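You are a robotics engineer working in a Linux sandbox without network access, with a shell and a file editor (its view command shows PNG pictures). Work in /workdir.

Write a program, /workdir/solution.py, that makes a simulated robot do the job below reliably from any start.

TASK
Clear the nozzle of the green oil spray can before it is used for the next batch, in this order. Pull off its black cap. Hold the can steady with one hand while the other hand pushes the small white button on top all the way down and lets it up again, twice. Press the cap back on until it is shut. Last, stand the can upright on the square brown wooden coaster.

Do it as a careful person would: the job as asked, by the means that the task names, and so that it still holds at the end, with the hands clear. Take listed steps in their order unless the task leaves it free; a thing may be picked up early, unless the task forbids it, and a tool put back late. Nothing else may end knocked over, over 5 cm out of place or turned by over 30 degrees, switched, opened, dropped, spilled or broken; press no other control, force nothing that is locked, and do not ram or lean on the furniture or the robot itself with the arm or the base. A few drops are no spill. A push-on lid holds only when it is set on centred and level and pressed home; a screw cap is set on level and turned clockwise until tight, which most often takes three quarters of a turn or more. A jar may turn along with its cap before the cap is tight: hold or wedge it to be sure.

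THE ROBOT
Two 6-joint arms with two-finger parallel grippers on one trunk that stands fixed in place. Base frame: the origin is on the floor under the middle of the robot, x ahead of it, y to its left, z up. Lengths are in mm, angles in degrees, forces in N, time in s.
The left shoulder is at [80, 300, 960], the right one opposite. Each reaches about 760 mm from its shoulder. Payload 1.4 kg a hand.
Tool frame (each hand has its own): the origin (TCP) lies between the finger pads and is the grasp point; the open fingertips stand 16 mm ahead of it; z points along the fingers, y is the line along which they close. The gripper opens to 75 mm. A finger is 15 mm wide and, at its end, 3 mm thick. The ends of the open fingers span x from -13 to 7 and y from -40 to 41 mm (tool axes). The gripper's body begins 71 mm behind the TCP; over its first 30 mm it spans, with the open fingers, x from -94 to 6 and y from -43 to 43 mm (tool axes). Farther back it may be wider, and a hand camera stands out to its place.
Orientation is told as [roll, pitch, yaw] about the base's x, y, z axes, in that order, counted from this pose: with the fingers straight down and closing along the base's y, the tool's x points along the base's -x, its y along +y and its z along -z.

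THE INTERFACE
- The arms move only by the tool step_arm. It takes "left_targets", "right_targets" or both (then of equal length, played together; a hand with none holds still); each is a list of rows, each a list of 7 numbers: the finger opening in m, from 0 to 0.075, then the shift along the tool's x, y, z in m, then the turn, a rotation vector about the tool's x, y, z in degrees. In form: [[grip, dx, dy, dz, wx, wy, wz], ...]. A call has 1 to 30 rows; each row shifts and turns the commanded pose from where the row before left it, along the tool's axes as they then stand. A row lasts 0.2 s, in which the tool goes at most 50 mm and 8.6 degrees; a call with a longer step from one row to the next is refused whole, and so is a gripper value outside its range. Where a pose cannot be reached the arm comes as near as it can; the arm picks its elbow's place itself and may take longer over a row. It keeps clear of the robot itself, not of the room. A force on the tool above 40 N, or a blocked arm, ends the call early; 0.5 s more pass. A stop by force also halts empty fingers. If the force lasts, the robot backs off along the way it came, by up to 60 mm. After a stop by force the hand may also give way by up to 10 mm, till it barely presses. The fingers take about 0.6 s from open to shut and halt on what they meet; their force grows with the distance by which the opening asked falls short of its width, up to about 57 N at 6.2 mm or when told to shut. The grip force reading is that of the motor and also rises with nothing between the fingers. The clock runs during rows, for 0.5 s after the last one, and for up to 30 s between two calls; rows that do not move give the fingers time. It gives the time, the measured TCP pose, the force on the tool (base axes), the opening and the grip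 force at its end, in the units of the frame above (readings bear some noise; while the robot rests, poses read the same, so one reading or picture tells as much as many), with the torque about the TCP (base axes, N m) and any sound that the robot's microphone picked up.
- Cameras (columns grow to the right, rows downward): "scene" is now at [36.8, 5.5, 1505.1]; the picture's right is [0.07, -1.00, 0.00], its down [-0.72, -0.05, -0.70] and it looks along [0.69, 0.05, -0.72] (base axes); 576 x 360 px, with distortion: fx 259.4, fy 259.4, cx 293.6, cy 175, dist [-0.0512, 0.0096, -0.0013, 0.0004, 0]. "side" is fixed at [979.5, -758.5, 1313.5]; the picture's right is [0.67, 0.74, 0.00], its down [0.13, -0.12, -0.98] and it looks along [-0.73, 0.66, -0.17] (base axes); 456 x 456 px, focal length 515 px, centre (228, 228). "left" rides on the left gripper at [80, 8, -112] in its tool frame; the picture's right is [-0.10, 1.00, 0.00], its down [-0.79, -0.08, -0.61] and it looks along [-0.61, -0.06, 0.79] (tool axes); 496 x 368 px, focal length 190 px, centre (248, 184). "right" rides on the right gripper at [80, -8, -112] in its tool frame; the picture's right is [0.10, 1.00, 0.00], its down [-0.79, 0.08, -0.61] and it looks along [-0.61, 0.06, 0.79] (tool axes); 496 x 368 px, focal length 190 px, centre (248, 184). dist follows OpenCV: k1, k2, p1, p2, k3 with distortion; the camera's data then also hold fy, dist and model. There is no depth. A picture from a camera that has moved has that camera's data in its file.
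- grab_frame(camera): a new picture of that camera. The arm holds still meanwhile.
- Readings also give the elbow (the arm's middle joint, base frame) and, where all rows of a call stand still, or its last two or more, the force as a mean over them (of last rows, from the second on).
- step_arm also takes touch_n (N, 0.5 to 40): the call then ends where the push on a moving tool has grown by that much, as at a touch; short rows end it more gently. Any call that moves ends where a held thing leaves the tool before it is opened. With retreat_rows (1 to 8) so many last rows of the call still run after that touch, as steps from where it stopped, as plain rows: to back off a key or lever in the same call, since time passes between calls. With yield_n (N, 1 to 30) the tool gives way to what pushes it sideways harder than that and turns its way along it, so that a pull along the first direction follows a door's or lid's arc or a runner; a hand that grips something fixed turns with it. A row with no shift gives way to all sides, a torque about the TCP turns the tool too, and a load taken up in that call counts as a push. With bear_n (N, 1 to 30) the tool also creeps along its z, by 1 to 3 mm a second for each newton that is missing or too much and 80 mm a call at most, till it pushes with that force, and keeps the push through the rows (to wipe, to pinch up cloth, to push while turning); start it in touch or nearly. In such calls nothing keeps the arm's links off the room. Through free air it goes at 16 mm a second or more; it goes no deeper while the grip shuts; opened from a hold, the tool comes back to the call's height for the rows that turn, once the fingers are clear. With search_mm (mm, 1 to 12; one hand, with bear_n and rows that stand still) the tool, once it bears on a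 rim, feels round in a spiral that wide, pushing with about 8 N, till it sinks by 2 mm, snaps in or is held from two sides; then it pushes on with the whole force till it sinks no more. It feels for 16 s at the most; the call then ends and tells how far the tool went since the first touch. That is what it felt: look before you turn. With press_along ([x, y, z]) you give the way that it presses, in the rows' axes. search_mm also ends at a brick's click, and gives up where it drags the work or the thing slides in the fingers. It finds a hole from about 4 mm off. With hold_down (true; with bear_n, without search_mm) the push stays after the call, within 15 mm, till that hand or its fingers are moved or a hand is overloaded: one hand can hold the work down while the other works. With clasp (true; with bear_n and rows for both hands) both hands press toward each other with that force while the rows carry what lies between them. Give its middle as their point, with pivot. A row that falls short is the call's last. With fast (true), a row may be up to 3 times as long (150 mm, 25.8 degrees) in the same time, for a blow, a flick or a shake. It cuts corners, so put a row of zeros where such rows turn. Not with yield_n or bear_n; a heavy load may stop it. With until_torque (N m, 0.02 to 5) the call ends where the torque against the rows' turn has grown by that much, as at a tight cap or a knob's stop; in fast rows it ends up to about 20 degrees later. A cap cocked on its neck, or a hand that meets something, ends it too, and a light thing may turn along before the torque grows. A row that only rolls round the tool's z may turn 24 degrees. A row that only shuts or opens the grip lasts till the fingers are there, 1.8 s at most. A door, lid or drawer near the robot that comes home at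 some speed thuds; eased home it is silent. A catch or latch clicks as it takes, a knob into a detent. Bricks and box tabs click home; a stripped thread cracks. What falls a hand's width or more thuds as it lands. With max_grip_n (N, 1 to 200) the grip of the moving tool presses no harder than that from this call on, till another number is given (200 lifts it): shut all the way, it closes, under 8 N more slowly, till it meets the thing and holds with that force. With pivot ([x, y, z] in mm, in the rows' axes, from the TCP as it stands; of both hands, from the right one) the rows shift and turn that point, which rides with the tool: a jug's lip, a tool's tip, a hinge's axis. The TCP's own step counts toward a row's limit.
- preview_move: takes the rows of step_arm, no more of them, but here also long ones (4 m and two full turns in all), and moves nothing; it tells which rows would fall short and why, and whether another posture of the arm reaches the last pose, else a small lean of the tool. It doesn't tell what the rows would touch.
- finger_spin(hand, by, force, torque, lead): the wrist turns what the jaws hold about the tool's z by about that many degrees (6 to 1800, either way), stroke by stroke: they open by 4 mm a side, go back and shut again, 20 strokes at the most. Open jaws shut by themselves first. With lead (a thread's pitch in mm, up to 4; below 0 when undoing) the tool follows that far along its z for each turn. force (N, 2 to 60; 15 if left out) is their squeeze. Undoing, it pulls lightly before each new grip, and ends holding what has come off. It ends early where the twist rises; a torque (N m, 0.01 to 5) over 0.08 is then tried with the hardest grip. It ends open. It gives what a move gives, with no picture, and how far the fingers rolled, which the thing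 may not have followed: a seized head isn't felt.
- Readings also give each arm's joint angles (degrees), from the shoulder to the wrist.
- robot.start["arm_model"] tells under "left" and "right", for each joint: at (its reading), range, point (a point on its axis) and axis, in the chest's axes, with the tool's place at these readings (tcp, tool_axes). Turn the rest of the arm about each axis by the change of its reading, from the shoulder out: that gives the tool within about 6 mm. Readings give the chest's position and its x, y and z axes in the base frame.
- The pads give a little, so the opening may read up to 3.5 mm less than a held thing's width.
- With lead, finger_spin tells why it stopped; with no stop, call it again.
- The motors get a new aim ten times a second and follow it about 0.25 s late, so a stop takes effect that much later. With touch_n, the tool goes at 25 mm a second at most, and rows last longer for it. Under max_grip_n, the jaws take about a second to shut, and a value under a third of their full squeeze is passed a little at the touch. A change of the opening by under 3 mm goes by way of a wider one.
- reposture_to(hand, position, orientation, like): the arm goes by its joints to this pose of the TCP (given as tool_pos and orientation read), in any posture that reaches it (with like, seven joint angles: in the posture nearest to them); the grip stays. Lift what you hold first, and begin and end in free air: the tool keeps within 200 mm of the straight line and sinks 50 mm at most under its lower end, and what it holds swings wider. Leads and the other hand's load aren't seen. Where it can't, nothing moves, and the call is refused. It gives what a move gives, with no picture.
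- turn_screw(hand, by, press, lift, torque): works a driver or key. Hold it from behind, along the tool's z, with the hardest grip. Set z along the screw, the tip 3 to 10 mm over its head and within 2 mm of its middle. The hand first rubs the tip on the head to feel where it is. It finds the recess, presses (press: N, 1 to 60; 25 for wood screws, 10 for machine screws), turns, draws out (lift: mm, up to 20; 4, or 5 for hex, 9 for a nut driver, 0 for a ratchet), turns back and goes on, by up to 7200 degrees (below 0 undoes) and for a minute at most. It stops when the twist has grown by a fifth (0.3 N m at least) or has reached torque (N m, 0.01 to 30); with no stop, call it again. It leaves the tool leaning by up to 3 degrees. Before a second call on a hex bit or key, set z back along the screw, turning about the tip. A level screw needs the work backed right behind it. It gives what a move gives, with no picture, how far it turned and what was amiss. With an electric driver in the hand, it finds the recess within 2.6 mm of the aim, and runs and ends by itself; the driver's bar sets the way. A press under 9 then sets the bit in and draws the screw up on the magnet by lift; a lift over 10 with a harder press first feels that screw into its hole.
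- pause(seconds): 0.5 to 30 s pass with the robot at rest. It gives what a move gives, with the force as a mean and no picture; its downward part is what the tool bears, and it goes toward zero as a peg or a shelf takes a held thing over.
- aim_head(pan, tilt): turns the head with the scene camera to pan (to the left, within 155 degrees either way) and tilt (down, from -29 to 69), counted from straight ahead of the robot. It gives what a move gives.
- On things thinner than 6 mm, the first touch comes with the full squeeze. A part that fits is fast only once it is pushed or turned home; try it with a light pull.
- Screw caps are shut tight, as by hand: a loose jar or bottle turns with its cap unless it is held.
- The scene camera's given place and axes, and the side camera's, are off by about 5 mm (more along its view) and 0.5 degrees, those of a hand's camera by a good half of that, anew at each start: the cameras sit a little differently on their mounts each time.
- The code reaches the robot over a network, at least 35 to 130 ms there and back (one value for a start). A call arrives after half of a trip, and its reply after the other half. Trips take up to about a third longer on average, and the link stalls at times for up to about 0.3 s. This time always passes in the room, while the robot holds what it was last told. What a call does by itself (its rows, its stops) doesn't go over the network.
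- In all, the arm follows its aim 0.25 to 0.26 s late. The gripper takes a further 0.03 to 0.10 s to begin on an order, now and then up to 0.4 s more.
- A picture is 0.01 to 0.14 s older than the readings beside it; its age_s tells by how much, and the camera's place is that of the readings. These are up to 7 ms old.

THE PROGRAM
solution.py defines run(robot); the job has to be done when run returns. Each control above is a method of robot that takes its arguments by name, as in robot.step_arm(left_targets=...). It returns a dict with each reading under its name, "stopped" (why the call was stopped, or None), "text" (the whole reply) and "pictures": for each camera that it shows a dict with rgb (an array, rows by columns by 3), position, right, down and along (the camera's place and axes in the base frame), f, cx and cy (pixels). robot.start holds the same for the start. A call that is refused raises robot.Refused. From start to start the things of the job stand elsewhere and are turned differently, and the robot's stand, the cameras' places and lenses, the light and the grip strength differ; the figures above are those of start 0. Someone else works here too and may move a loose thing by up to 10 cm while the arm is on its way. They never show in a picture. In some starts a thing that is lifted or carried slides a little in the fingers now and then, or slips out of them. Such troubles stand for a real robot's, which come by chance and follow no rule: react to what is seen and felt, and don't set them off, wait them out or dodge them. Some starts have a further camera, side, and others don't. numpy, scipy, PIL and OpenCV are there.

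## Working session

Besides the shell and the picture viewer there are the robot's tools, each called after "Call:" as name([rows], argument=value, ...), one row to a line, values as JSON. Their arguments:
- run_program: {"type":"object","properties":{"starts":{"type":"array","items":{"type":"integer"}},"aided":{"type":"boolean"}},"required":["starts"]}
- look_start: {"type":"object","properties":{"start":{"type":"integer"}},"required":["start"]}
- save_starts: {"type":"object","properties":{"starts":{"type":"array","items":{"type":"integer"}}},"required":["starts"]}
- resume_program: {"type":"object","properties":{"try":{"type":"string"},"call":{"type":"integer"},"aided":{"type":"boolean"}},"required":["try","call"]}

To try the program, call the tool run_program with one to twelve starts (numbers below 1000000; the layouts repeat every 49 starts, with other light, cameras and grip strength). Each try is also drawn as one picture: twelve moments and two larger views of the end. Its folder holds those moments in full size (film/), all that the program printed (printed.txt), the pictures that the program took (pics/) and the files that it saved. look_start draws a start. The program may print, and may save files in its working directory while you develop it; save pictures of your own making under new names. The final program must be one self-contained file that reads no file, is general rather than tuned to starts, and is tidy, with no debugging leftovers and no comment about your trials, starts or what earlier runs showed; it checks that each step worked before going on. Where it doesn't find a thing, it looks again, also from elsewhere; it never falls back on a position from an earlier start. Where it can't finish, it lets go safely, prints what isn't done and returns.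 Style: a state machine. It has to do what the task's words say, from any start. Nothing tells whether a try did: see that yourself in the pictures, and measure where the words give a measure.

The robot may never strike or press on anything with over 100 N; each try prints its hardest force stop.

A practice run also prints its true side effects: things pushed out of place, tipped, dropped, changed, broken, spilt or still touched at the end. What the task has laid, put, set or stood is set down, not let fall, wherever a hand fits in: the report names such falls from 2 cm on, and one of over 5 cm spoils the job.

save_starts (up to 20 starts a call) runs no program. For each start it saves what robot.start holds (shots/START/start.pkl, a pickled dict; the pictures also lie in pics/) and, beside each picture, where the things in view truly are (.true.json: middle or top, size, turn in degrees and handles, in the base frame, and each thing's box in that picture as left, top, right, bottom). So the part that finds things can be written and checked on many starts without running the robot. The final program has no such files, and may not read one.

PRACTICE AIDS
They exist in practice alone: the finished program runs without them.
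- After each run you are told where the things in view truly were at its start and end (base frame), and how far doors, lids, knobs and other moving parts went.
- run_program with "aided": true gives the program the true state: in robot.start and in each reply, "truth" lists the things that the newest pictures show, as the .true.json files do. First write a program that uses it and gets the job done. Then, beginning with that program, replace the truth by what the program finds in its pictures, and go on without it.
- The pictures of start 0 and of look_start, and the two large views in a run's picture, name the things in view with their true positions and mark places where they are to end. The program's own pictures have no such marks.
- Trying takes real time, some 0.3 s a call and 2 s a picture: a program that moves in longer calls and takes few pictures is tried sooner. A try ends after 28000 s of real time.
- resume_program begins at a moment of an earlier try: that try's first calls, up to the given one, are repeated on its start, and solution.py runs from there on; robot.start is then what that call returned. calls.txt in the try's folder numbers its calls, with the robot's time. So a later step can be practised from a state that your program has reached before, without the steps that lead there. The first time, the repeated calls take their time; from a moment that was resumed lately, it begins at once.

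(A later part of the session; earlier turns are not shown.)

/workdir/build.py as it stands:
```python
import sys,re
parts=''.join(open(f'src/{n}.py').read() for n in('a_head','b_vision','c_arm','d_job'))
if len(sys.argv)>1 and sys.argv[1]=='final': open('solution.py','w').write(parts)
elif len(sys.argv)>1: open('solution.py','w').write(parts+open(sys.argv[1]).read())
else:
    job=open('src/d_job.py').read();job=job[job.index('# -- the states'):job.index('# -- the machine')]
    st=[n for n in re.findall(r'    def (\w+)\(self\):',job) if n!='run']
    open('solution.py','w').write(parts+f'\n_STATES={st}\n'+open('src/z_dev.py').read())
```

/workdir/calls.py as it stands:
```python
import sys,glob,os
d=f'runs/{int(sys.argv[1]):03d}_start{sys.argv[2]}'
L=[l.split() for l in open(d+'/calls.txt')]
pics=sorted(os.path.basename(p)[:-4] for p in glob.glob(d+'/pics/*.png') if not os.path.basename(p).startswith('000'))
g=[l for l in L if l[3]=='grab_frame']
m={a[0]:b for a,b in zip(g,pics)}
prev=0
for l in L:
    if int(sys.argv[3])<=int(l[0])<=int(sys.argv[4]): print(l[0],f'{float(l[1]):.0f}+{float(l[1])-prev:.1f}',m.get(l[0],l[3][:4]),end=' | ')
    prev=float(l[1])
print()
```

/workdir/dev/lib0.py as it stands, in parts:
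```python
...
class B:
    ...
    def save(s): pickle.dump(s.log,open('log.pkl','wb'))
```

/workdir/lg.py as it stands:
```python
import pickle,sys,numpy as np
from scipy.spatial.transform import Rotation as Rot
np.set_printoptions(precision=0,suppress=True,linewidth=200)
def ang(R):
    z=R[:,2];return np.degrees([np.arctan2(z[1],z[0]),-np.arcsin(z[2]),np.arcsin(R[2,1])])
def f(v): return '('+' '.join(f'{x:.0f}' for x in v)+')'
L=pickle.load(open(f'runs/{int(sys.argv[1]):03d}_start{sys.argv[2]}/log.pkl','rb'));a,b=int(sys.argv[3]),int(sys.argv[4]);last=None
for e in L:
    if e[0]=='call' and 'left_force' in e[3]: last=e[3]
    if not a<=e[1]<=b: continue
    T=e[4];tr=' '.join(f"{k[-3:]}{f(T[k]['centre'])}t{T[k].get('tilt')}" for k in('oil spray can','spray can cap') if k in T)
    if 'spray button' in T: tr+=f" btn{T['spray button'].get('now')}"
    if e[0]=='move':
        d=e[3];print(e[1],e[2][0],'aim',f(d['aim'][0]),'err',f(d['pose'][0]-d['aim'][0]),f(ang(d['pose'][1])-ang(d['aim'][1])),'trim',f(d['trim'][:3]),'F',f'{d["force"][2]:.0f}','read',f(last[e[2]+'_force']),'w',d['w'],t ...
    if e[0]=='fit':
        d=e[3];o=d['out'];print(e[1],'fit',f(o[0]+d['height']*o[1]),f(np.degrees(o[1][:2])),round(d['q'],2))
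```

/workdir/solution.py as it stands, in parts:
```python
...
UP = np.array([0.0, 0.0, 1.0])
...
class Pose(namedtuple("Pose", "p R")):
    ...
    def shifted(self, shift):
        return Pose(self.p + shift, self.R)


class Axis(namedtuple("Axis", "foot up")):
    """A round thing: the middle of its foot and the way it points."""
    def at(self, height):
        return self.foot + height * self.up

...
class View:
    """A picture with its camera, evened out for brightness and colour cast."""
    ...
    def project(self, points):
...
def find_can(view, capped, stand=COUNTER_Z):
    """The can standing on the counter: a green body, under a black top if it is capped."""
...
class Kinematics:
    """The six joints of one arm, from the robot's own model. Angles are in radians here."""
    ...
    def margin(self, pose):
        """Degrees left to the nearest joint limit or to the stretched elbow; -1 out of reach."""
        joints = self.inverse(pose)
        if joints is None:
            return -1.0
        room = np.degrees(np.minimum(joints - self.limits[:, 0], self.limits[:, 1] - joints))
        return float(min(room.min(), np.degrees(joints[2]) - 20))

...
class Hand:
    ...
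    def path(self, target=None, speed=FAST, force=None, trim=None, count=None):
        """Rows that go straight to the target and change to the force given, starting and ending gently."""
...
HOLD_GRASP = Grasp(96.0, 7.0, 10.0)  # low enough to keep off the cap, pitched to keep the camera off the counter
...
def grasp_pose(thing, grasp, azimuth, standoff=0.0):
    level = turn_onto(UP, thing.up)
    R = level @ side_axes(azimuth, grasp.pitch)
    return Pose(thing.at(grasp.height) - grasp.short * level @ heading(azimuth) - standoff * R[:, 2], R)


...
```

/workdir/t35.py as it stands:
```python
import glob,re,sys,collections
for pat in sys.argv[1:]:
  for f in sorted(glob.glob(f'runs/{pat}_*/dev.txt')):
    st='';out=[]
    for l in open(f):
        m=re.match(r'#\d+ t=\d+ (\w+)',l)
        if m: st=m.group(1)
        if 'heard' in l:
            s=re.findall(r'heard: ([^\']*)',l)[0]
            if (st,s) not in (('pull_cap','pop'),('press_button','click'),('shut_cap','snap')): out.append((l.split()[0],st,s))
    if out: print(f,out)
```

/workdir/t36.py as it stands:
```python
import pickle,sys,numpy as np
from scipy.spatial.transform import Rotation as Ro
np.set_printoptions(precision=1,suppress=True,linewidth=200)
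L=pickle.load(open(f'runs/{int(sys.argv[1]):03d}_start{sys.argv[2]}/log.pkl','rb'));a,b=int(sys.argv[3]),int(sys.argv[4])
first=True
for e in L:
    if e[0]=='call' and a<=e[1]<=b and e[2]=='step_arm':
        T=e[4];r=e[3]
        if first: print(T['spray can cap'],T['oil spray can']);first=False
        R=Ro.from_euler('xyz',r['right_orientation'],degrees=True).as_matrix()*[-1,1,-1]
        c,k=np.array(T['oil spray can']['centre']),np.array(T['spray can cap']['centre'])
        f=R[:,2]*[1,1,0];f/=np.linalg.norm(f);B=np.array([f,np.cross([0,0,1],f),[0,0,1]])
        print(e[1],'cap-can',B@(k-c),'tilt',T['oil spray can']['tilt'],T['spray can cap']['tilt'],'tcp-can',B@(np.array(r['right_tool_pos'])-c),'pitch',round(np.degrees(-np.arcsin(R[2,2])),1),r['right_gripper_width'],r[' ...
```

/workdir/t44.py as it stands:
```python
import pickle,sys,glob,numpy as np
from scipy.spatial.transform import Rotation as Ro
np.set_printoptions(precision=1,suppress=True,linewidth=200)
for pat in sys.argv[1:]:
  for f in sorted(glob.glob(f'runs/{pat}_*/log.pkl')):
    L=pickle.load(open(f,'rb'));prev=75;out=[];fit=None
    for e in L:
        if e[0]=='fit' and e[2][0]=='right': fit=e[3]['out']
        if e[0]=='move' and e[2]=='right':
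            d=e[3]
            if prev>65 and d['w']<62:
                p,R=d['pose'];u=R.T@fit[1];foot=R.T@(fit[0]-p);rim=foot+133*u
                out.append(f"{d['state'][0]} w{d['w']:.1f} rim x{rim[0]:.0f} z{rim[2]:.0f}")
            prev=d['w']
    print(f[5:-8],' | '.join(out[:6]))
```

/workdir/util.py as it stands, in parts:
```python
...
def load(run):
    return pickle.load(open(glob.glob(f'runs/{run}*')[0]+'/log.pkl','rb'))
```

View /workdir/runs/048_start505/film.png

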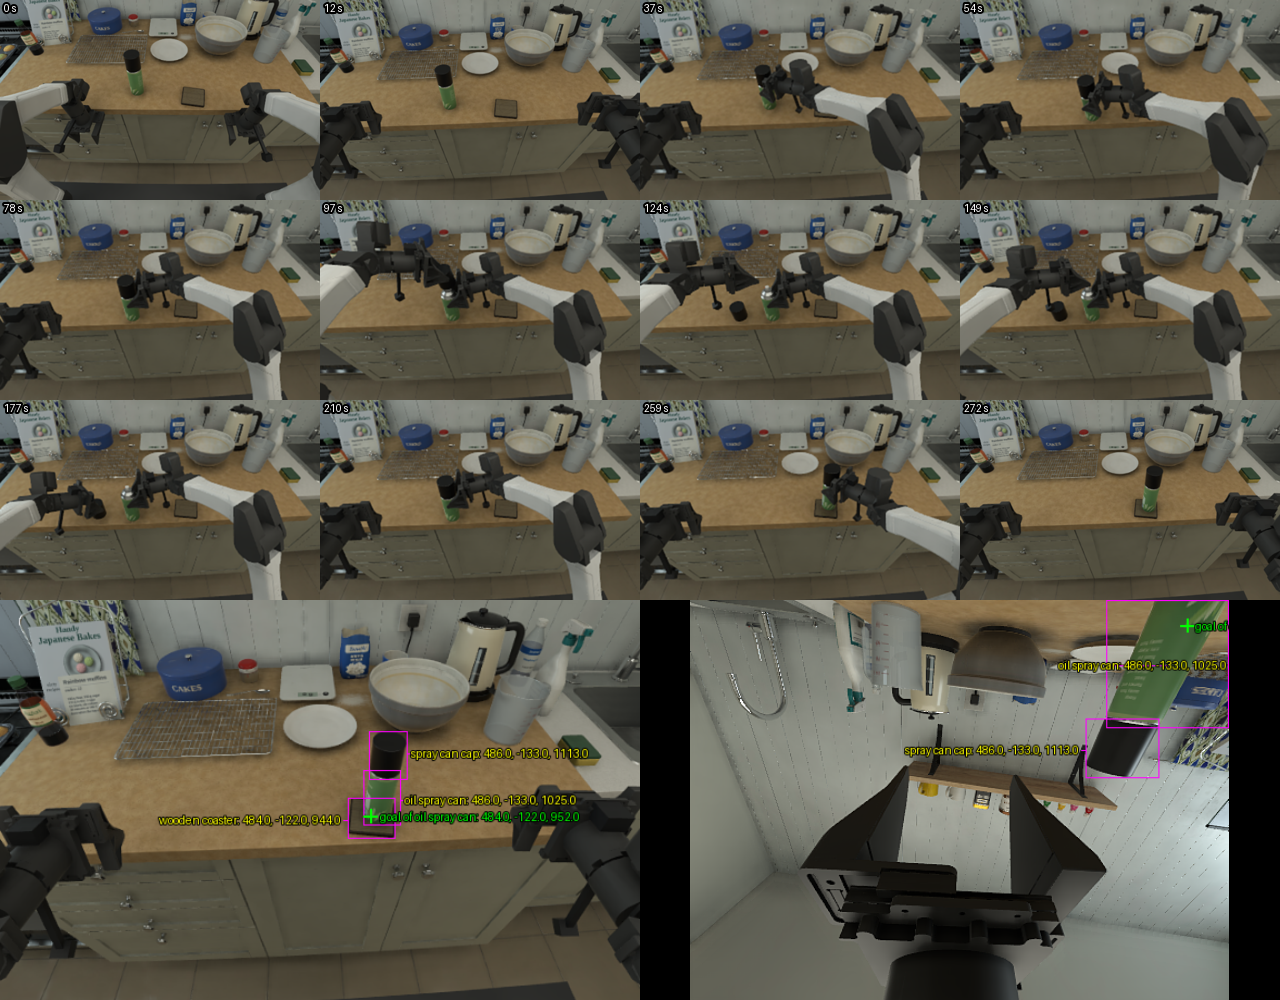

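Call:
run_program(starts=[512,513,514,515,516,517,518,519,520,521,522,523])

```text
start 512: the program ran to its end; ended at 260 s after 212 calls; force stops 0; side effects: none; picture: runs/049_start512/film.png
truly, at the start (base frame, mm): oil spray can middle [512.0, 77.0, 1016.0], turned -171.0 degrees; wooden coaster middle [584.0, -84.0, 944.0], turned 56.0 degrees; spray can cap middle [512.0, 77.0, 1104.0], turned -171.0 degrees; right baking cupboard door middle [518.0, -346.0, 525.0], turned to 0.0 degrees (shut 0.0, open 108.0)
truly, at the end (base frame, mm): oil spray can middle [582.0, -83.0, 1025.0], turned -154.0 degrees; spray button middle [582.0, -83.0, 1110.0], slid to -0.0 (shut 0.0, open 3.0); wooden coaster middle [584.0, -84.0, 944.0], turned 57.0 degrees; spray can cap middle [582.0, -83.0, 1113.0], turned -157.0 degrees
truly, parts that move: right baking cupboard door turns from 0 (shut) to 108 (open) degrees: 0 at the start, 0 to 0 on the way, 0 at the end; spray button slides from 0 (shut) to 3 (open) mm: -0 at the start, -0 to 2.4 on the way, -0 at the end
Done.

start 513: the program ran to its end; ended at 298 s after 244 calls; force stops 0; side effects: none; picture: runs/049_start513/film.png
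truly, at the start (base frame, mm): oil spray can middle [583.0, 157.0, 1016.0], turned 167.0 degrees; wooden coaster middle [534.0, -133.0, 944.0], turned 87.0 degrees; spray can cap middle [583.0, 157.0, 1104.0], turned 167.0 degrees; sponge middle [650.0, -525.0, 926.0]
truly, at the end (base frame, mm): oil spray can middle [530.0, -132.0, 1025.0], turned 179.0 degrees; wooden coaster middle [534.0, -133.0, 944.0], turned 87.0 degrees; spray can cap middle [530.0, -132.0, 1113.0], turned 180.0 degrees; measuring jug middle [715.0, -340.0, 1012.0], turned -70.0 degrees; sponge middle [650.0, -525.0, 926.0]
truly, parts that move: kitchen scale tare button slides from 0 (shut) to 2 (open) mm: -0 at the start, -0 to -0 on the way, -0 at the end; spray button slides from 0 (shut) to 3 (open) mm: -0 at the start, -0 to 3 on the way, -0 at the end
Done.

start 514: the program ran to its end; ended at 306 s after 240 calls; force stops 0; side effects: none; picture: runs/049_start514/film.png
truly, at the start (base frame, mm): oil spray can middle [609.0, 57.0, 1016.0], turned 15.0 degrees; wooden coaster middle [643.0, -84.0, 944.0], turned -179.0 degrees; spray can cap middle [609.0, 57.0, 1104.0], turned 15.0 degrees; right baking cupboard door middle [568.0, -396.0, 525.0], turned to 0.0 degrees (shut 0.0, open 108.0)
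truly, at the end (base frame, mm): oil spray can middle [646.0, -81.0, 1025.0], turned 37.0 degrees; wooden coaster middle [643.0, -84.0, 944.0], turned -179.0 degrees; spray can cap middle [646.0, -81.0, 1113.0], turned 33.0 degrees
truly, parts that move: right baking cupboard door turns from 0 (shut) to 108 (open) degrees: 0 at the start, 0 to 0 on the way, 0 at the end; spray button slides from 0 (shut) to 3 (open) mm: -0 at the start, -0 to 2.7 on the way, -0 at the end
Setback: the right hand does not get to its place
Done.

start 515: the program ran to its end; ended at 294 s after 246 calls; force stops 0; side effects: none; picture: runs/049_start515/film.png
truly, at the start (base frame, mm): oil spray can middle [553.0, -64.0, 1016.0], turned -51.0 degrees; wooden coaster middle [482.0, -274.0, 944.0], turned -151.0 degrees
truly, at the end (base frame, mm): oil spray can middle [480.0, -271.0, 1025.0], turned -28.0 degrees; wooden coaster middle [483.0, -274.0, 944.0], turned -151.0 degrees; spray can cap middle [480.0, -271.0, 1113.0], turned -30.0 degrees
truly, parts that move: kitchen scale tare button slides from 0 (shut) to 2 (open) mm: -0 at the start, -0 to -0 on the way, -0 at the end; spray button slides from 0 (shut) to 3 (open) mm: -0 at the start, -0 to 3 on the way, -0 at the end; top drawer slides from 0 (shut) to 615 (open) mm: 0 at the start, 0 to 0 on the way, 0 at the end
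Done.

start 516: the program ran to its end; ended at 318 s after 259 calls; force stops 0; side effects: none; picture: runs/049_start516/film.png
truly, at the start (base frame, mm): oil spray can middle [550.0, 129.0, 1016.0], turned -161.0 degrees; wooden coaster middle [517.0, -108.0, 944.0], turned 80.0 degrees; spray can cap middle [550.0, 129.0, 1104.0], turned -161.0 degrees; right baking cupboard door middle [468.0, -396.0, 525.0], turned to 0.0 degrees (shut 0.0, open 108.0)
truly, at the end (base frame, mm): oil spray can middle [510.0, -116.0, 1025.0], turned -148.0 degrees; wooden coaster middle [517.0, -108.0, 944.0], turned 80.0 degrees; spray can cap middle [512.0, -116.0, 1112.0], turned -141.0 degrees
truly, parts that move: right baking cupboard door turns from 0 (shut) to 108 (open) degrees: 0 at the start, 0 to 0 on the way, 0 at the end; spray button slides from 0 (shut) to 3 (open) mm: -0 at the start, -0 to 2.7 on the way, -0 at the end
Setback: the cap did not snap shut
Done.

start 517: the program ran to its end; ended at 290 s after 232 calls; force stops 0; side effects: none; picture: runs/049_start517/film.png
truly, at the start (base frame, mm): oil spray can middle [474.0, -1.0, 1016.0], turned 162.0 degrees; wooden coaster middle [455.0, -262.0, 944.0], turned 132.0 degrees
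truly, at the end (base frame, mm): oil spray can middle [456.0, -262.0, 1025.0], turned 178.0 degrees; wooden coaster middle [455.0, -262.0, 944.0], turned 132.0 degrees; spray can cap middle [456.0, -262.0, 1113.0], turned 179.0 degrees
truly, parts that move: spray button slides from 0 (shut) to 3 (open) mm: -0 at the start, -0 to 3 on the way, -0 at the end; top drawer slides from 0 (shut) to 615 (open) mm: 0 at the start, 0 to 0 on the way, 0 at the end
Done.

start 518: the program ran to its end; ended at 265 s after 205 calls; force stops 0; side effects: none; picture: runs/049_start518/film.png
truly, at the start (base frame, mm): oil spray can middle [445.0, -5.0, 1016.0], turned -178.0 degrees; wooden coaster middle [572.0, -274.0, 944.0], turned -129.0 degrees; spray can cap middle [445.0, -5.0, 1104.0], turned -178.0 degrees
truly, at the end (base frame, mm): oil spray can middle [567.0, -274.0, 1025.0], turned -165.0 degrees; wooden coaster middle [572.0, -274.0, 944.0], turned -129.0 degrees; spray can cap middle [567.0, -274.0, 1113.0], turned -167.0 degrees; measuring jug middle [715.0, -490.0, 1012.0], turned -70.0 degrees
truly, parts that move: spray button slides from 0 (shut) to 3 (open) mm: -0 at the start, -0 to 2.8 on the way, -0 at the end; kitchen scale tare button slides from 0 (shut) to 2 (open) mm: -0 at the start, -0 to -0 on the way, -0 at the end; electric kettle lid turns from 0 (shut) to 82 (open) degrees: -0 at the start, -0 to -0 on the way, -0 at the end
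Done.

start 519: the program ran to its end; ended at 263 s after 218 calls; force stops 0; side effects: none; picture: runs/049_start519/film.png
truly, at the start (base frame, mm): oil spray can middle [583.0, 142.0, 1016.0], turned -60.0 degrees; wooden coaster middle [579.0, -54.0, 944.0], turned -86.0 degrees; spray can cap middle [583.0, 142.0, 1104.0], turned -60.0 degrees; right baking cupboard door middle [518.0, -346.0, 525.0], turned to 0.0 degrees (shut 0.0, open 108.0)
truly, at the end (base frame, mm): oil spray can middle [579.0, -55.0, 1025.0], turned -44.0 degrees; wooden coaster middle [579.0, -54.0, 944.0], turned -86.0 degrees; spray can cap middle [579.0, -55.0, 1113.0], turned -49.0 degrees
truly, parts that move: right baking cupboard door turns from 0 (shut) to 108 (open) degrees: 0 at the start, 0 to 0 on the way, 0 at the end; spray button slides from 0 (shut) to 3 (open) mm: -0 at the start, -0 to 2.6 on the way, -0 at the end
Done.

start 520: the program ran to its end; ended at 253 s after 209 calls; force stops 0; side effects: none; picture: runs/049_start520/film.png
truly, at the start (base frame, mm): oil spray can middle [569.0, 119.0, 1016.0], turned -16.0 degrees; wooden coaster middle [495.0, -93.0, 944.0], turned -98.0 degrees; spray can cap middle [569.0, 119.0, 1104.0], turned -16.0 degrees; right baking cupboard door middle [468.0, -396.0, 525.0], turned to 0.0 degrees (shut 0.0, open 108.0)
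truly, at the end (base frame, mm): oil spray can middle [484.0, -92.0, 1025.0], turned 0.0 degrees; wooden coaster middle [495.0, -93.0, 944.0], turned -98.0 degrees; spray can cap middle [484.0, -92.0, 1113.0], turned 0.0 degrees
truly, parts that move: right baking cupboard door turns from 0 (shut) to 108 (open) degrees: 0 at the start, 0 to 0 on the way, 0 at the end; spray button slides from 0 (shut) to 3 (open) mm: -0 at the start, -0 to 3 on the way, -0 at the end; top drawer slides from 0 (shut) to 615 (open) mm: 0 at the start, 0 to 0 on the way, 0 at the end
Done.

start 521: the program ran to its end; ended at 330 s after 258 calls; force stops 0; side effects: none; picture: runs/049_start521/film.png
truly, at the start (base frame, mm): oil spray can middle [570.0, 26.0, 1016.0], turned -20.0 degrees; wooden coaster middle [459.0, -311.0, 944.0], turned 115.0 degrees
truly, at the end (base frame, mm): oil spray can middle [458.0, -307.0, 1025.0], turned -31.0 degrees; spray button middle [458.0, -307.0, 1110.0], slid to -0.0 (shut 0.0, open 3.0); wooden coaster middle [460.0, -311.0, 944.0], turned 115.0 degrees; spray can cap middle [458.0, -307.0, 1113.0], turned -29.0 degrees
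truly, parts that move: spray button slides from 0 (shut) to 3 (open) mm: -0 at the start, -0 to 3 on the way, -0 at the end; top drawer slides from 0 (shut) to 615 (open) mm: 0 at the start, 0 to 0 on the way, 0 at the end
Done.

start 522: the program ran to its end; ended at 328 s after 278 calls; force stops 0; side effects: none; picture: runs/049_start522/film.png
truly, at the start (base frame, mm): oil spray can middle [550.0, -139.0, 1016.0], turned 25.0 degrees; wooden coaster middle [584.0, -301.0, 944.0], turned 78.0 degrees; spray can cap middle [550.0, -139.0, 1104.0], turned 25.0 degrees; right baking cupboard door middle [468.0, -446.0, 525.0], turned to 0.0 degrees (shut 0.0, open 108.0)
truly, at the end (base frame, mm): oil spray can middle [589.0, -298.0, 1025.0], turned 61.0 degrees; wooden coaster middle [584.0, -301.0, 944.0], turned 78.0 degrees; spray can cap middle [589.0, -298.0, 1113.0], turned 63.0 degrees
truly, parts that move: right baking cupboard door turns from 0 (shut) to 108 (open) degrees: 0 at the start, 0 to 0 on the way, 0 at the end; kitchen scale tare button slides from 0 (shut) to 2 (open) mm: -0 at the start, -0 to -0 on the way, -0 at the end; spray button slides from 0 (shut) to 3 (open) mm: -0 at the start, -0 to 2.7 on the way, -0 at the end; top drawer slides from 0 (shut) to 615 (open) mm: 0 at the start, 0 to 0 on the way, 0 at the end; kettle switch turns from 0 (shut) to 14 (open) degrees: 0 at the start, 0 to 0 on the way, 0 at the end
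Done.

start 523: the program ran to its end; ended at 270 s after 204 calls; force stops 0; side effects: none; picture: runs/049_start523/film.png
truly, at the start (base frame, mm): oil spray can middle [570.0, 131.0, 1016.0], turned -77.0 degrees; wooden coaster middle [621.0, -31.0, 944.0], turned -53.0 degrees; spray can cap middle [570.0, 131.0, 1104.0], turned -77.0 degrees; left baking cupboard door middle [468.0, 232.0, 525.0], turned to 0.0 degrees (shut 0.0, open 108.0); right baking cupboard door middle [468.0, -196.0, 525.0], turned to 0.0 degrees (shut 0.0, open 108.0); sponge middle [700.0, -475.0, 926.0]
truly, at the end (base frame, mm): oil spray can middle [619.0, -25.0, 1025.0], turned -61.0 degrees; wooden coaster middle [621.0, -31.0, 944.0], turned -53.0 degrees; spray can cap middle [619.0, -25.0, 1113.0], turned -62.0 degrees; sponge middle [700.0, -475.0, 926.0]; measuring jug middle [765.0, -290.0, 1012.0], turned -70.0 degrees
truly, parts that move: left baking cupboard door turns from 0 (shut) to 108 (open) degrees: 0 at the start, 0 to 0 on the way, 0 at the end; right baking cupboard door turns from 0 (shut) to 108 (open) degrees: 0 at the start, 0 to 0 on the way, 0 at the end; kitchen scale tare button slides from 0 (shut) to 2 (open) mm: -0 at the start, -0 to -0 on the way, -0 at the end; spray button slides from 0 (shut) to 3 (open) mm: -0 at the start, -0 to 3 on the way, -0 at the end
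Done.
```

```bash
cd /workdir; ls runs/049_start516/pics/*.png | sed 's/.*\///; s/.png//' | awk -F_ '$1>150' | tr '\n' ' '; python - <<'EOF'
import glob,os,json,numpy as np,cv2
from PIL import Image
exec(open('solution.py').read())
def pic(p):
    j=json.load(open(p[:-4]+'.json'));j['rgb']=np.array(Image.open(p).convert('RGB'));return j
ims=[]
for p in sorted(glob.glob('runs/049_start516/pics/*scene.png'))[1:]:
    P=pic(p);v=View(P);bare,bs=find_can(v,False);can,cs=find_can(v,True,bare.foot[2])
    print(os.path.basename(p),round(bs,2),round(cs,2))
    c=v.project(bare.at(120)).astype(int);im=cv2.resize(np.pad(P['rgb'],((50,50),(50,50),(0,0)))[c[1]+10:c[1]+90,c[0]+20:c[0]+80],None,fx=4,fy=4,interpolation=cv2.INTER_CUBIC).copy();cv2.putText(im,os.path.basename(p)[:3],(2,14),0,.6,(255,255,0));ims.append(im)
Image.fromarray(np.hstack(ims)).save('v/a.png')
EOF
```

```text
153_left 155_left 161_left 164_left 168_left 170_left 171_left 177_left 189_left 192_left 196_left 202_left 205_scene 207_left 210_left 212_left 218_left 221_left 224_left 225_left 231_left 249_scene 252_right 254_right 257_right 260_right 266_right 269_right 272_right 276_right 280_right 285_scene 287_right 295_scene 008_scene.png 0.64 0.68
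148_scene.png 0.42 0.13
205_scene.png 0.44 0.13
249_scene.png 0.63 0.7
285_scene.png 0.37 0.19
295_scene.png 0.61 0.68
```

View /workdir/runs/049_start516/film.png

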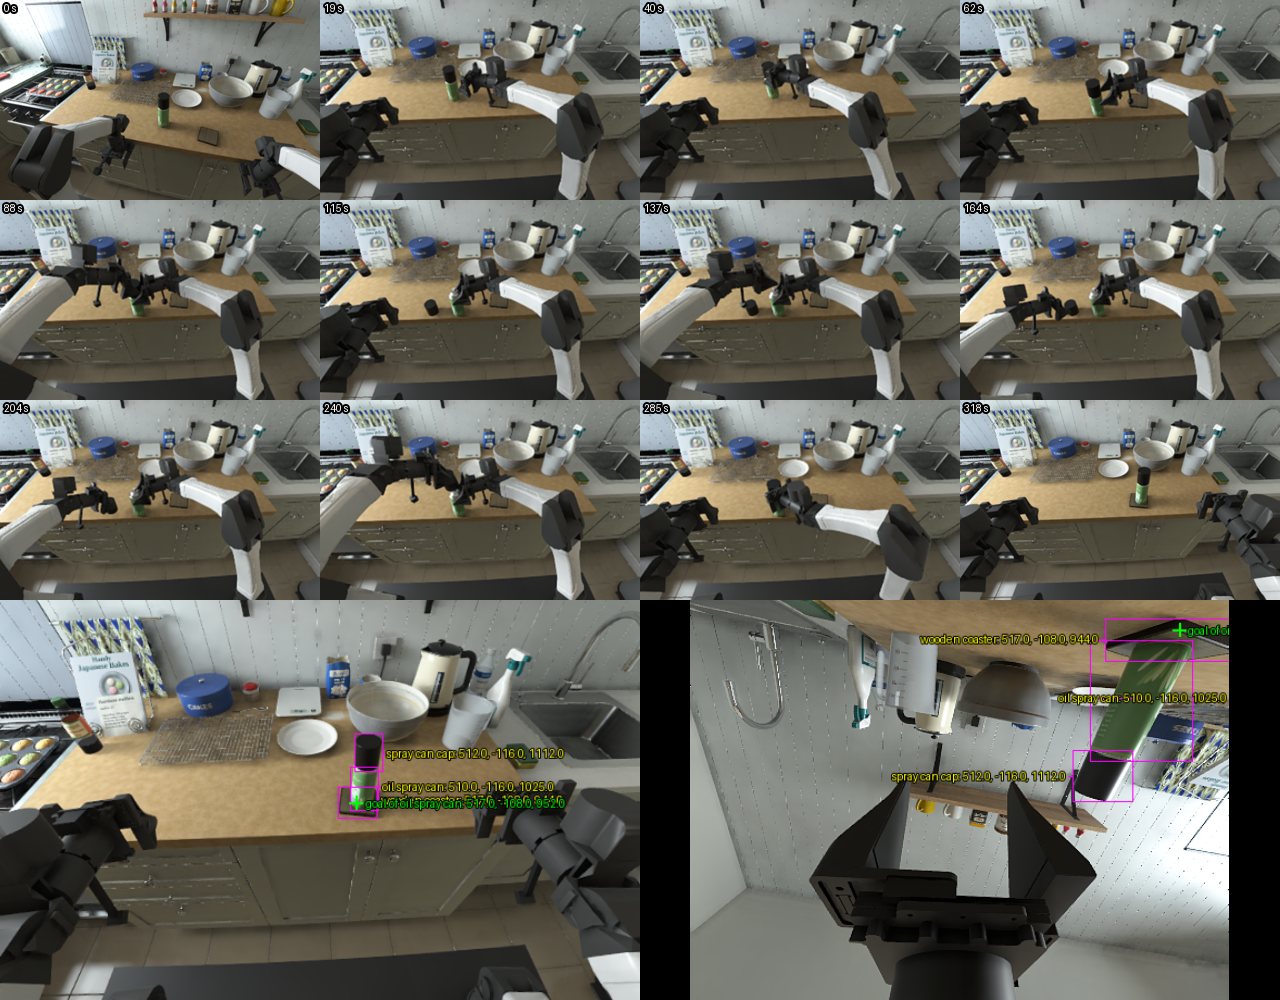

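View /workdir/v/a.png

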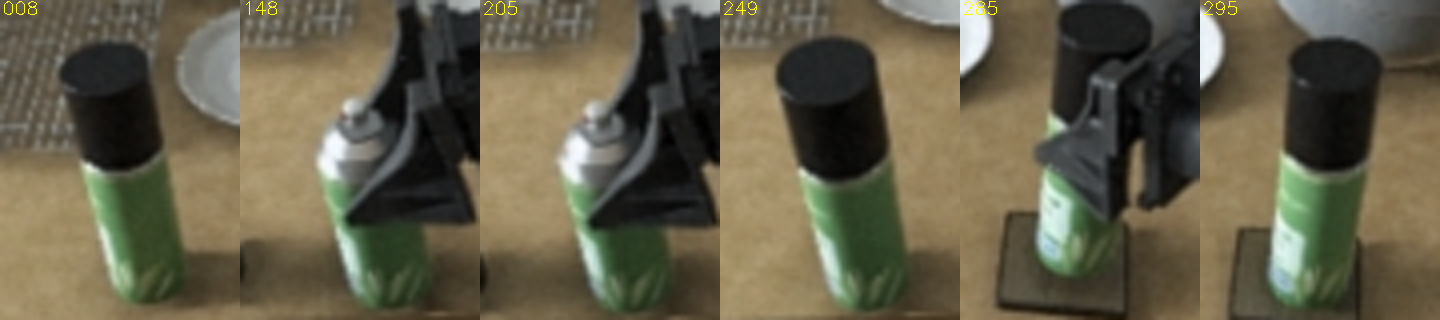

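```bash
cd /workdir && python build.py && python calls.py 49 516 140 259 | cut -c1-2600; cat dev/probe.py | head -30
```

```text
140 172+2.0 step | 141 174+1.6 step | 142 174+0.1 168_left | 143 178+3.5 step | 144 178+0.1 170_left | 145 178+0.4 171_left | 146 180+2.0 step | 147 182+1.8 step | 148 183+1.5 step | 149 184+0.8 step | 150 184+0.0 177_left | 151 186+1.7 step | 152 187+0.8 step | 153 187+0.8 step | 154 188+0.7 step | 155 190+2.0 step | 156 193+3.2 step | 157 194+1.2 step | 158 195+0.7 step | 159 196+0.8 step | 160 197+1.4 step | 161 197+0.0 189_left | 162 200+2.4 step | 163 203+3.4 step | 164 203+0.1 192_left | 165 204+1.1 step | 166 206+1.4 step | 167 206+0.1 196_left | 168 208+1.9 step | 169 209+0.8 step | 170 209+0.8 step | 171 210+1.1 step | 172 212+1.6 step | 173 212+0.1 202_left | 174 215+3.1 step | 175 215+0.0 205_scene | 176 218+2.9 step | 177 218+0.1 207_left | 178 221+2.5 step | 179 222+0.8 step | 180 222+0.1 210_left | 181 223+1.7 step | 182 224+0.1 212_left | 183 225+1.8 step | 184 226+0.7 step | 185 227+0.9 step | 186 228+0.7 step | 187 228+0.1 218_left | 188 230+2.0 step | 189 231+1.6 step | 190 231+0.0 221_left | 191 233+1.4 step | 192 236+3.1 step | 193 236+0.1 224_left | 194 236+0.4 225_left | 195 238+1.9 step | 196 240+1.8 step | 197 242+1.6 step | 198 242+0.7 step | 199 242+0.1 231_left | 200 244+1.8 step | 201 245+0.8 step | 202 247+1.7 step | 203 250+3.2 step | 204 251+1.2 step | 205 252+0.7 step | 206 253+1.2 step | 207 255+2.0 step | 208 256+1.2 step | 209 260+3.6 step | 210 260+0.7 step | 211 262+1.2 step | 212 264+2.0 step | 213 265+1.2 step | 214 270+4.8 step | 215 270+0.1 249_scene | 216 274+3.8 step | 217 274+0.9 step | 218 275+0.1 252_right | 219 278+2.9 step | 220 278+0.1 254_right | 221 280+2.1 step | 222 281+0.9 step | 223 281+0.0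 257_right | 224 283+2.0 step | 225 283+0.7 step | 226 283+0.1 260_right | 227 285+1.6 step | 228 286+0.8 step | 229 287+0.9 step | 230 288+0.8 step | 231 288+0.1 266_right | 232 290+2.0 step | 233 291+1.0 step | 234 291+0.0 269_right | 235 292+1.8 step | 236 294+1.2 step | 237 294+0.0 272_right | 238 295+1.8 step | 239 297+1.2 step | 240 298+1.2 step | 241 298+0.1 276_right | 242 300+1.6 step | 243 301+1.1 step | 244 301+0.1 280_right | 245 303+1.9 step | 246 304+1.2 step | 247 305+1.3 step | 248 306+1.0 step | 249 306+0.0 285_scene | 250 307+1.1 step | 251 307+0.1 287_right | 252 310+2.3 step | 253 311+1.0 step | 254 311+0.7 step | 255 312+1.2 step | 256 314+2.0 step | 257 316+1.1 step | 258 318+2.6 step | 259 318+0.1 295_scene | 
def run(robot):
    s = robot.start
    for h in ('left', 'right'):
        print(h, *[s[h + k] for k in ('_tool_pos', '_orientation', '_force', '_gripper_width', '_joint angles')])
    print([l for l in s['text'].split('\n') if not l.startswith(('left_', 'right_', 'chest', 'head')) and 'joints allow' not in l])
    T = {}
    for c in ('left', 'right'):
        r = robot.grab_frame(camera=c)
        T.update({t['name']: (t['centre'], t.get('tilt')) for t in r.get('truth') or [] if 'spray can' in t['name']})
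    print(T)
```

Call:
run_program(starts=[516,514], aided=true)

```text
start 516: the program ran to its end; ended at 256 s after 208 calls; force stops 0; side effects: none; picture: runs/050_start516/film.png
truly, at the start (base frame, mm): oil spray can middle [550.0, 129.0, 1016.0], turned -161.0 degrees; wooden coaster middle [517.0, -108.0, 944.0], turned 80.0 degrees; spray can cap middle [550.0, 129.0, 1104.0], turned -161.0 degrees; right baking cupboard door middle [468.0, -396.0, 525.0], turned to 0.0 degrees (shut 0.0, open 108.0)
truly, at the end (base frame, mm): oil spray can middle [514.0, -114.0, 1025.0], turned -141.0 degrees; spray button middle [514.0, -114.0, 1110.0], slid to -0.0 (shut 0.0, open 3.0); wooden coaster middle [517.0, -108.0, 944.0], turned 80.0 degrees; spray can cap middle [514.0, -114.0, 1113.0], turned -139.0 degrees
truly, parts that move: right baking cupboard door turns from 0 (shut) to 108 (open) degrees: 0 at the start, 0 to 0 on the way, 0 at the end; spray button slides from 0 (shut) to 3 (open) mm: -0 at the start, -0 to 2.7 on the way, -0 at the end
#184 slid 18; Done.

start 514: the program ran to its end; ended at 318 s after 255 calls; force stops 0; side effects: none; picture: runs/050_start514/film.png
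truly, at the start (base frame, mm): oil spray can middle [609.0, 57.0, 1016.0], turned 15.0 degrees; wooden coaster middle [643.0, -84.0, 944.0], turned -179.0 degrees; spray can cap middle [609.0, 57.0, 1104.0], turned 15.0 degrees; right baking cupboard door middle [568.0, -396.0, 525.0], turned to 0.0 degrees (shut 0.0, open 108.0)
truly, at the end (base frame, mm): oil spray can middle [647.0, -82.0, 1025.0], turned 36.0 degrees; wooden coaster middle [644.0, -84.0, 944.0], turned -179.0 degrees; spray can cap middle [647.0, -82.0, 1113.0], turned 34.0 degrees
truly, parts that move: right baking cupboard door turns from 0 (shut) to 108 (open) degrees: 0 at the start, 0 to 0 on the way, 0 at the end; spray button slides from 0 (shut) to 3 (open) mm: -0 at the start, -0 to 2.1 on the way, -0 at the end
#53 hold_can Setback: the right hand does not get to its place
Done.
```

```bash
cd /workdir && python build.py final && cmp solution.py solution_v4_final.py && echo restored; python t35.py 050; python lg.py 50 514 40 58 | cut -c1-160; grep -n "out of reach" runs/050_start514/dev.txt | cut -c1-260; python t36.py 50 516 176 206 | tail -21
```

```text
restored
runs/050_start516/dev.txt [('#34', 'bring_can', 'pop'), ('#36', 'bring_can', 'snap')]
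40 r aim (543 98 1064) err (-1 0 2) (0 -0 -0) trim (-1 2 -8) F 3 read (6 2 -0) w 55.4 can(550 95 1031)t1 cap(551 94 1119)t1
41 r aim (543 98 1063) err (-1 0 3) (0 -0 -0) trim (-1 2 -8) F 3 read (0 0 -1) w 55.4 can(550 95 1031)t1 cap(551 94 1119)t1
42 fit (542 100 1065) (-1 -3) 0.49
43 r aim (543 98 1063) err (-0 0 3) (0 -0 -0) trim (-0 2 -11) F 3 read (1 2 0) w 55.4 can(551 95 1031)t1 cap(551 94 1120)t1
44 r aim (543 98 1063) err (0 0 1) (-0 -0 -0) trim (0 1 -14) F 3 read (2 -0 0) w 55.4 can(551 96 1029)t1 cap(551 94 1118)t1
45 r aim (543 98 1049) err (1 1 2) (0 -0 -0) trim (0 1 -14) F 3 read (1 0 -0) w 55.4 can(551 96 1016)t1 cap(552 95 1105)t1
46 r aim (543 98 1049) err (0 1 0) (0 -0 -0) trim (0 1 -14) F -1 read (5 1 5) w 55.4 can(551 96 1016)t1 cap(551 95 1105)t1
47 r aim (543 98 1050) err (0 0 0) (0 0 0) trim (0 1 -14) F 0 read (-9 -4 -0) w 55.4 can(551 96 1016)t1 cap(551 95 1105)t1
48 r aim (543 98 1050) err (1 -1 1) (-0 -0 -0) trim (0 1 -14) F 0 read (-0 1 -0) w 75.0 can(551 97 1016)t0 cap(551 97 1104)t0
49 r aim (523 24 1061) err (1 5 -22) (0 2 2) trim (0 1 -14) F 0 read (9 4 -0) w 75.0 can(551 97 1016)t0 cap(551 97 1104)t0
50 r aim (562 9 1074) err (0 0 0) (0 0 0) trim (0 0 0) F 0 read (-7 -1 -3) w 75.0 can(551 97 1016)t0 cap(551 97 1104)t0
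51 r aim (564 7 1072) err (0 0 0) (0 0 0) trim (0 0 0) F 0 read (-8 -2 -1) w 75.0 can(551 97 1016)t0 cap(551 97 1104)t0
52 r aim (562 6 1060) err (0 0 0) (0 0 0) trim (0 0 0) F 0 read (-14 -2 -5) w 75.0 can(551 97 1016)t0 cap(551 97 1104)t0
53 r aim (563 6 1062) err (0 0 0) (0 0 0) trim (0 0 0) F 0 read (-4 -1 -5) w 75.0 can(551 97 1016)t0 cap(551 97 1104)t0
54 l aim (335 329 1108) err (-0 0 0) (0 0 0) trim (0 0 0) F 0 read (0 -1 -0) w 75.0 can(551 97 1016)t0 cap(551 97 1104)t0
55 r aim (564 6 1062) err (0 -0 0) (-0 0 -0) trim (0 0 0) F 0 read (-9 -2 -4) w 75.0 can(551 97 1016)t0 cap(551 97 1104)t0
56 r aim (335 -330 1110) err (-1 -3 4) (1 -3 1) trim (0 0 0) F 0 read (1 3 2) w 75.0 can(551 97 1016)t0 cap(551 97 1104)t0
58 r aim (566 4 1082) err (-2 -7 21) (-1 -1 -4) trim (0 0 0) F 0 read (-6 -2 -1) w 75.0 can(551 97 1016)t0 cap(551 97 1104)t0
15:  #50 None ['right hand out of reach, approached as far as the arm can: row 4 (row 4: the arm is stretched; short by 3.0 mm and 1.0 degrees)']
16:  #51 None ['right hand out of reach, approached as far as the arm can: row 2 (row 2: the arm is stretched; short by 6.0 mm and 1.0 degrees)']
17:  #52 None ['right hand out of reach, approached as far as the arm can: row 2 (row 2: the arm is stretched; short by 7.0 mm and 1.0 degrees)']
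18:  #53 None ['right hand out of reach, approached as far as the arm can: row 3 (row 3: the arm is stretched; short by 8.0 mm and 1.0 degrees)']
24:  #59 None ['right hand out of reach, approached as far as the arm can: row 2 (row 2: the arm is stretched; short by 6.0 mm and 1.0 degrees)']
25:  #60 None ['right hand out of reach, approached as far as the arm can: row 1 (row 1: the arm is stretched; short by 5.0 mm and 1.0 degrees)']
26:  #61 None ['right hand out of reach, approached as far as the arm can: row 2 (row 2: the arm is stretched; short by 7.0 mm and 2.0 degrees)']
179 cap-can [-0.1  1.4 88. ] tilt 1 1 tcp-can [ 8.3 -1.  31.1] pitch 8.7 54.5 51.1
180 cap-can [-1.4 -0.1 88. ] tilt 1 1 tcp-can [ 8.7 -4.  30.5] pitch 8.3 54.5 51.5
182 cap-can [ 0.7  0.7 89. ] tilt 1 1 tcp-can [ 9.2 -3.4 30.1] pitch 8.9 54.5 50.2
183 cap-can [-0.7  0.7 89. ] tilt 1 1 tcp-can [ 8.8 -3.8 48.2] pitch 8.2 55.4 51.0
185 cap-can [ 1.4  0.1 89. ] tilt 1 1 tcp-can [ 9.5 -3.9 48.8] pitch 9.5 55.4 51.0
187 cap-can [ 0.  0. 88.] tilt 0 0 tcp-can [ 8.9 -4.1 48.2] pitch 8.6 55.4 50.6
188 cap-can [-0.7 -0.7 89. ] tilt 1 1 tcp-can [ 8.3 -4.7 47.7] pitch 8.0 55.4 50.9
190 cap-can [ 0.  0. 88.] tilt 0 0 tcp-can [ 8.8 -4.1 47.4] pitch 8.6 55.4 51.1
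191 cap-can [-0.7 -0.7 89. ] tilt 0 0 tcp-can [ 8.4 -4.  46.8] pitch 8.4 55.4 51.1
193 cap-can [ 0.  0. 89.] tilt 0 0 tcp-can [ 9.  -3.4 46.2] pitch 8.4 55.4 50.7
194 cap-can [ 0.  0. 89.] tilt 1 1 tcp-can [ 9.  -3.1 46. ] pitch 8.4 55.4 50.8
195 cap-can [ 0.  0. 88.] tilt 0 0 tcp-can [ 9.2 -3.  44.9] pitch 8.9 55.4 51.2
197 cap-can [ 0.  0. 88.] tilt 0 0 tcp-can [ 9.1 -3.1 45. ] pitch 8.9 55.4 50.8
199 cap-can [-0.7 -0.7 88. ] tilt 0 0 tcp-can [ 9.  -3.2 44.5] pitch 8.6 55.4 50.5
200 cap-can [ 0.  0. 88.] tilt 0 0 tcp-can [ 9.5 -2.5 44.6] pitch 8.8 55.4 51.1
201 cap-can [ 0.  0. 88.] tilt 1 1 tcp-can [ 9.8 -2.  44.6] pitch 8.4 55.4 50.9
202 cap-can [ 0.  0. 89.] tilt 0 0 tcp-can [10.  -1.4 43.5] pitch 9.0 55.4 51.4
203 cap-can [ 0.  0. 89.] tilt 0 0 tcp-can [10.  -1.8 43.8] pitch 8.8 55.4 51.8
204 cap-can [ 0.  0. 88.] tilt 0 0 tcp-can [ 9.3 -2.1 43.3] pitch 9.0 75.1 0.1
205 cap-can [ 0.  0. 88.] tilt 0 0 tcp-can [-66.3  -3.2  50.1] pitch 9.6 75.1 0.0
206 cap-can [ 0.  0. 88.] tilt 0 0 tcp-can [-69.   -2.3  66.9] pitch 10.4 75.1 0.1
```

```bash
cd /workdir && cat > t47.py <<'EOF'
import numpy as np,pickle,glob
exec(open('solution.py').read())
np.set_printoptions(precision=0,suppress=True,linewidth=200)
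st=pickle.load(open(sorted(glob.glob('shots/*/start.pkl'))[0],'rb'))
K=Kinematics(st['arm_model']['right'],np.array(st['chest position']))
L=pickle.load(open('runs/050_start514/log.pkl','rb'))
for e in L:
    if e[0]=='call' and e[2]=='step_arm' and (49<=e[1]<=53 or 58<=e[1]<=76): r=e[3];print(e[1],np.array(r['right_tool_pos']),np.array(r['right_orientation']),np.array(r['right_joint angles']))
for x in (400,450,480,510,530,555):
  c=Axis(np.array([x,100,940.]),UP)
  print(x,*[np.array([K.margin(grasp_pose(c,HOLD_GRASP,a,s).shifted(np.array(d))) for a in (100,97,94,90,86,82)]) for s,d in((90,[0,0,0]),(90,[15,0,30]),(0,[15,0,15]))])
EOF
python t47.py; python t44.py 050
```

```text
49 [ 524.   29. 1039.] [  9. -80.  66.] [ 23.  28.   0.  89. -10.  38. -12.]
50 [ 562.    9. 1074.] [  3. -79.  90.] [ 17.  56.   0.  28.  45.  17. -37.]
51 [ 564.    7. 1072.] [  3. -79.  90.] [ 16.  59.   0.  22.  49.  17. -38.]
52 [ 562.    6. 1060.] [ 16. -79.  78.] [ 16.  61.   0.  21.  51.  16. -38.]
53 [ 563.    6. 1062.] [ 14. -79.  80.] [ 16.  61.   0.  20.  51.  16. -38.]
58 [ 564.   -3. 1102.] [-24. -80. 117.] [ 15.  58.   0.  19.  49.  16. -39.]
59 [ 567.   -2. 1081.] [ -5. -80.  98.] [ 15.  60.   0.  18.  51.  16. -39.]
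60 [ 566.   -0. 1087.] [-11. -80. 104.] [ 16.  59.   0.  20.  49.  16. -39.]
61 [ 562.    1. 1082.] [  0. -80.  93.] [ 16.  58.   0.  22.  50.  16. -38.]
63 [ 560.   65. 1056.] [-17. -81. 111.] [ 22.  55.   0.  37.  24.  20. -28.]
64 [ 558.   64. 1061.] [-16. -81. 110.] [ 22.  54.   0.  40.  23.  20. -28.]
65 [ 555.   63. 1053.] [ -7. -80. 101.] [ 22.  52.   0.  43.  22.  21. -27.]
66 [ 555.   63. 1068.] [-18. -81. 112.] [ 22.  52.   0.  41.  23.  21. -27.]
68 [ 549.   62. 1055.] [-14. -82. 107.] [ 22.  48.   0.  52.  12.  20. -23.]
69 [ 542.   96. 1065.] [-26. -82. 119.] [ 26.  50.   0.  49.   9.  23. -20.]
70 [ 545.  101. 1056.] [-20. -82. 114.] [ 26.  52.   0.  48.   8.  24. -19.]
71 [ 546.  102. 1052.] [-17. -82. 111.] [ 26.  52.   0.  48.   8.  24. -19.]
72 [ 544.  100. 1047.] [ -9. -82. 102.] [ 26.  52.   0.  48.   9.  24. -19.]
74 [ 540.   95. 1051.] [ -9. -80. 103.] [ 26.  52.   0.  44.  19.  24. -25.]
75 [ 544.   95. 1047.] [ -8. -80. 102.] [ 26.  54.   0.  43.  19.  24. -25.]
76 [ 546.   95. 1042.] [ -6. -79. 100.] [ 26.  54.   0.  43.  19.  25. -25.]
400 [13. 16. 19. 24. 28. 34.] [13. 15. 18. 23. 27. 33.] [22. 25. 28. 33. 38. 43.]
450 [12. 14. 17. 21. 26. 30.] [11. 14. 16. 20. 25. 30.] [19. 22. 25. 30. 34. 39.]
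480 [11. 13. 16. 20. 24. 29.] [11. 13. 15. 19. 24. 28.] [18. 21. 24. 28. 33. 37.]
510 [10. 12. 15. 19. 23. 28.] [-1. 12. 14. 18. 22. 27.] [14. 20. 23. 27. 31. 36.]
530 [-1. 12. 14. 18. 22. 27.] [-1. -1. 14. 18. 22. 26.] [-1.  4. 20. 26. 30. 35.]
555 [-1. -1. 14. 17. 21. 26.] [-1. -1. -1. 17. 21. 25.] [-1. -1. -1.  9. 23. 31.]
050_start514 b w55.4 rim x-41 z-6 | h w55.4 rim x-34 z2 | s w55.2 rim x-43 z-6
050_start516 b w54.5 rim x-42 z-7 | h w55.1 rim x-36 z1 | s w54.5 rim x-39 z-5
```

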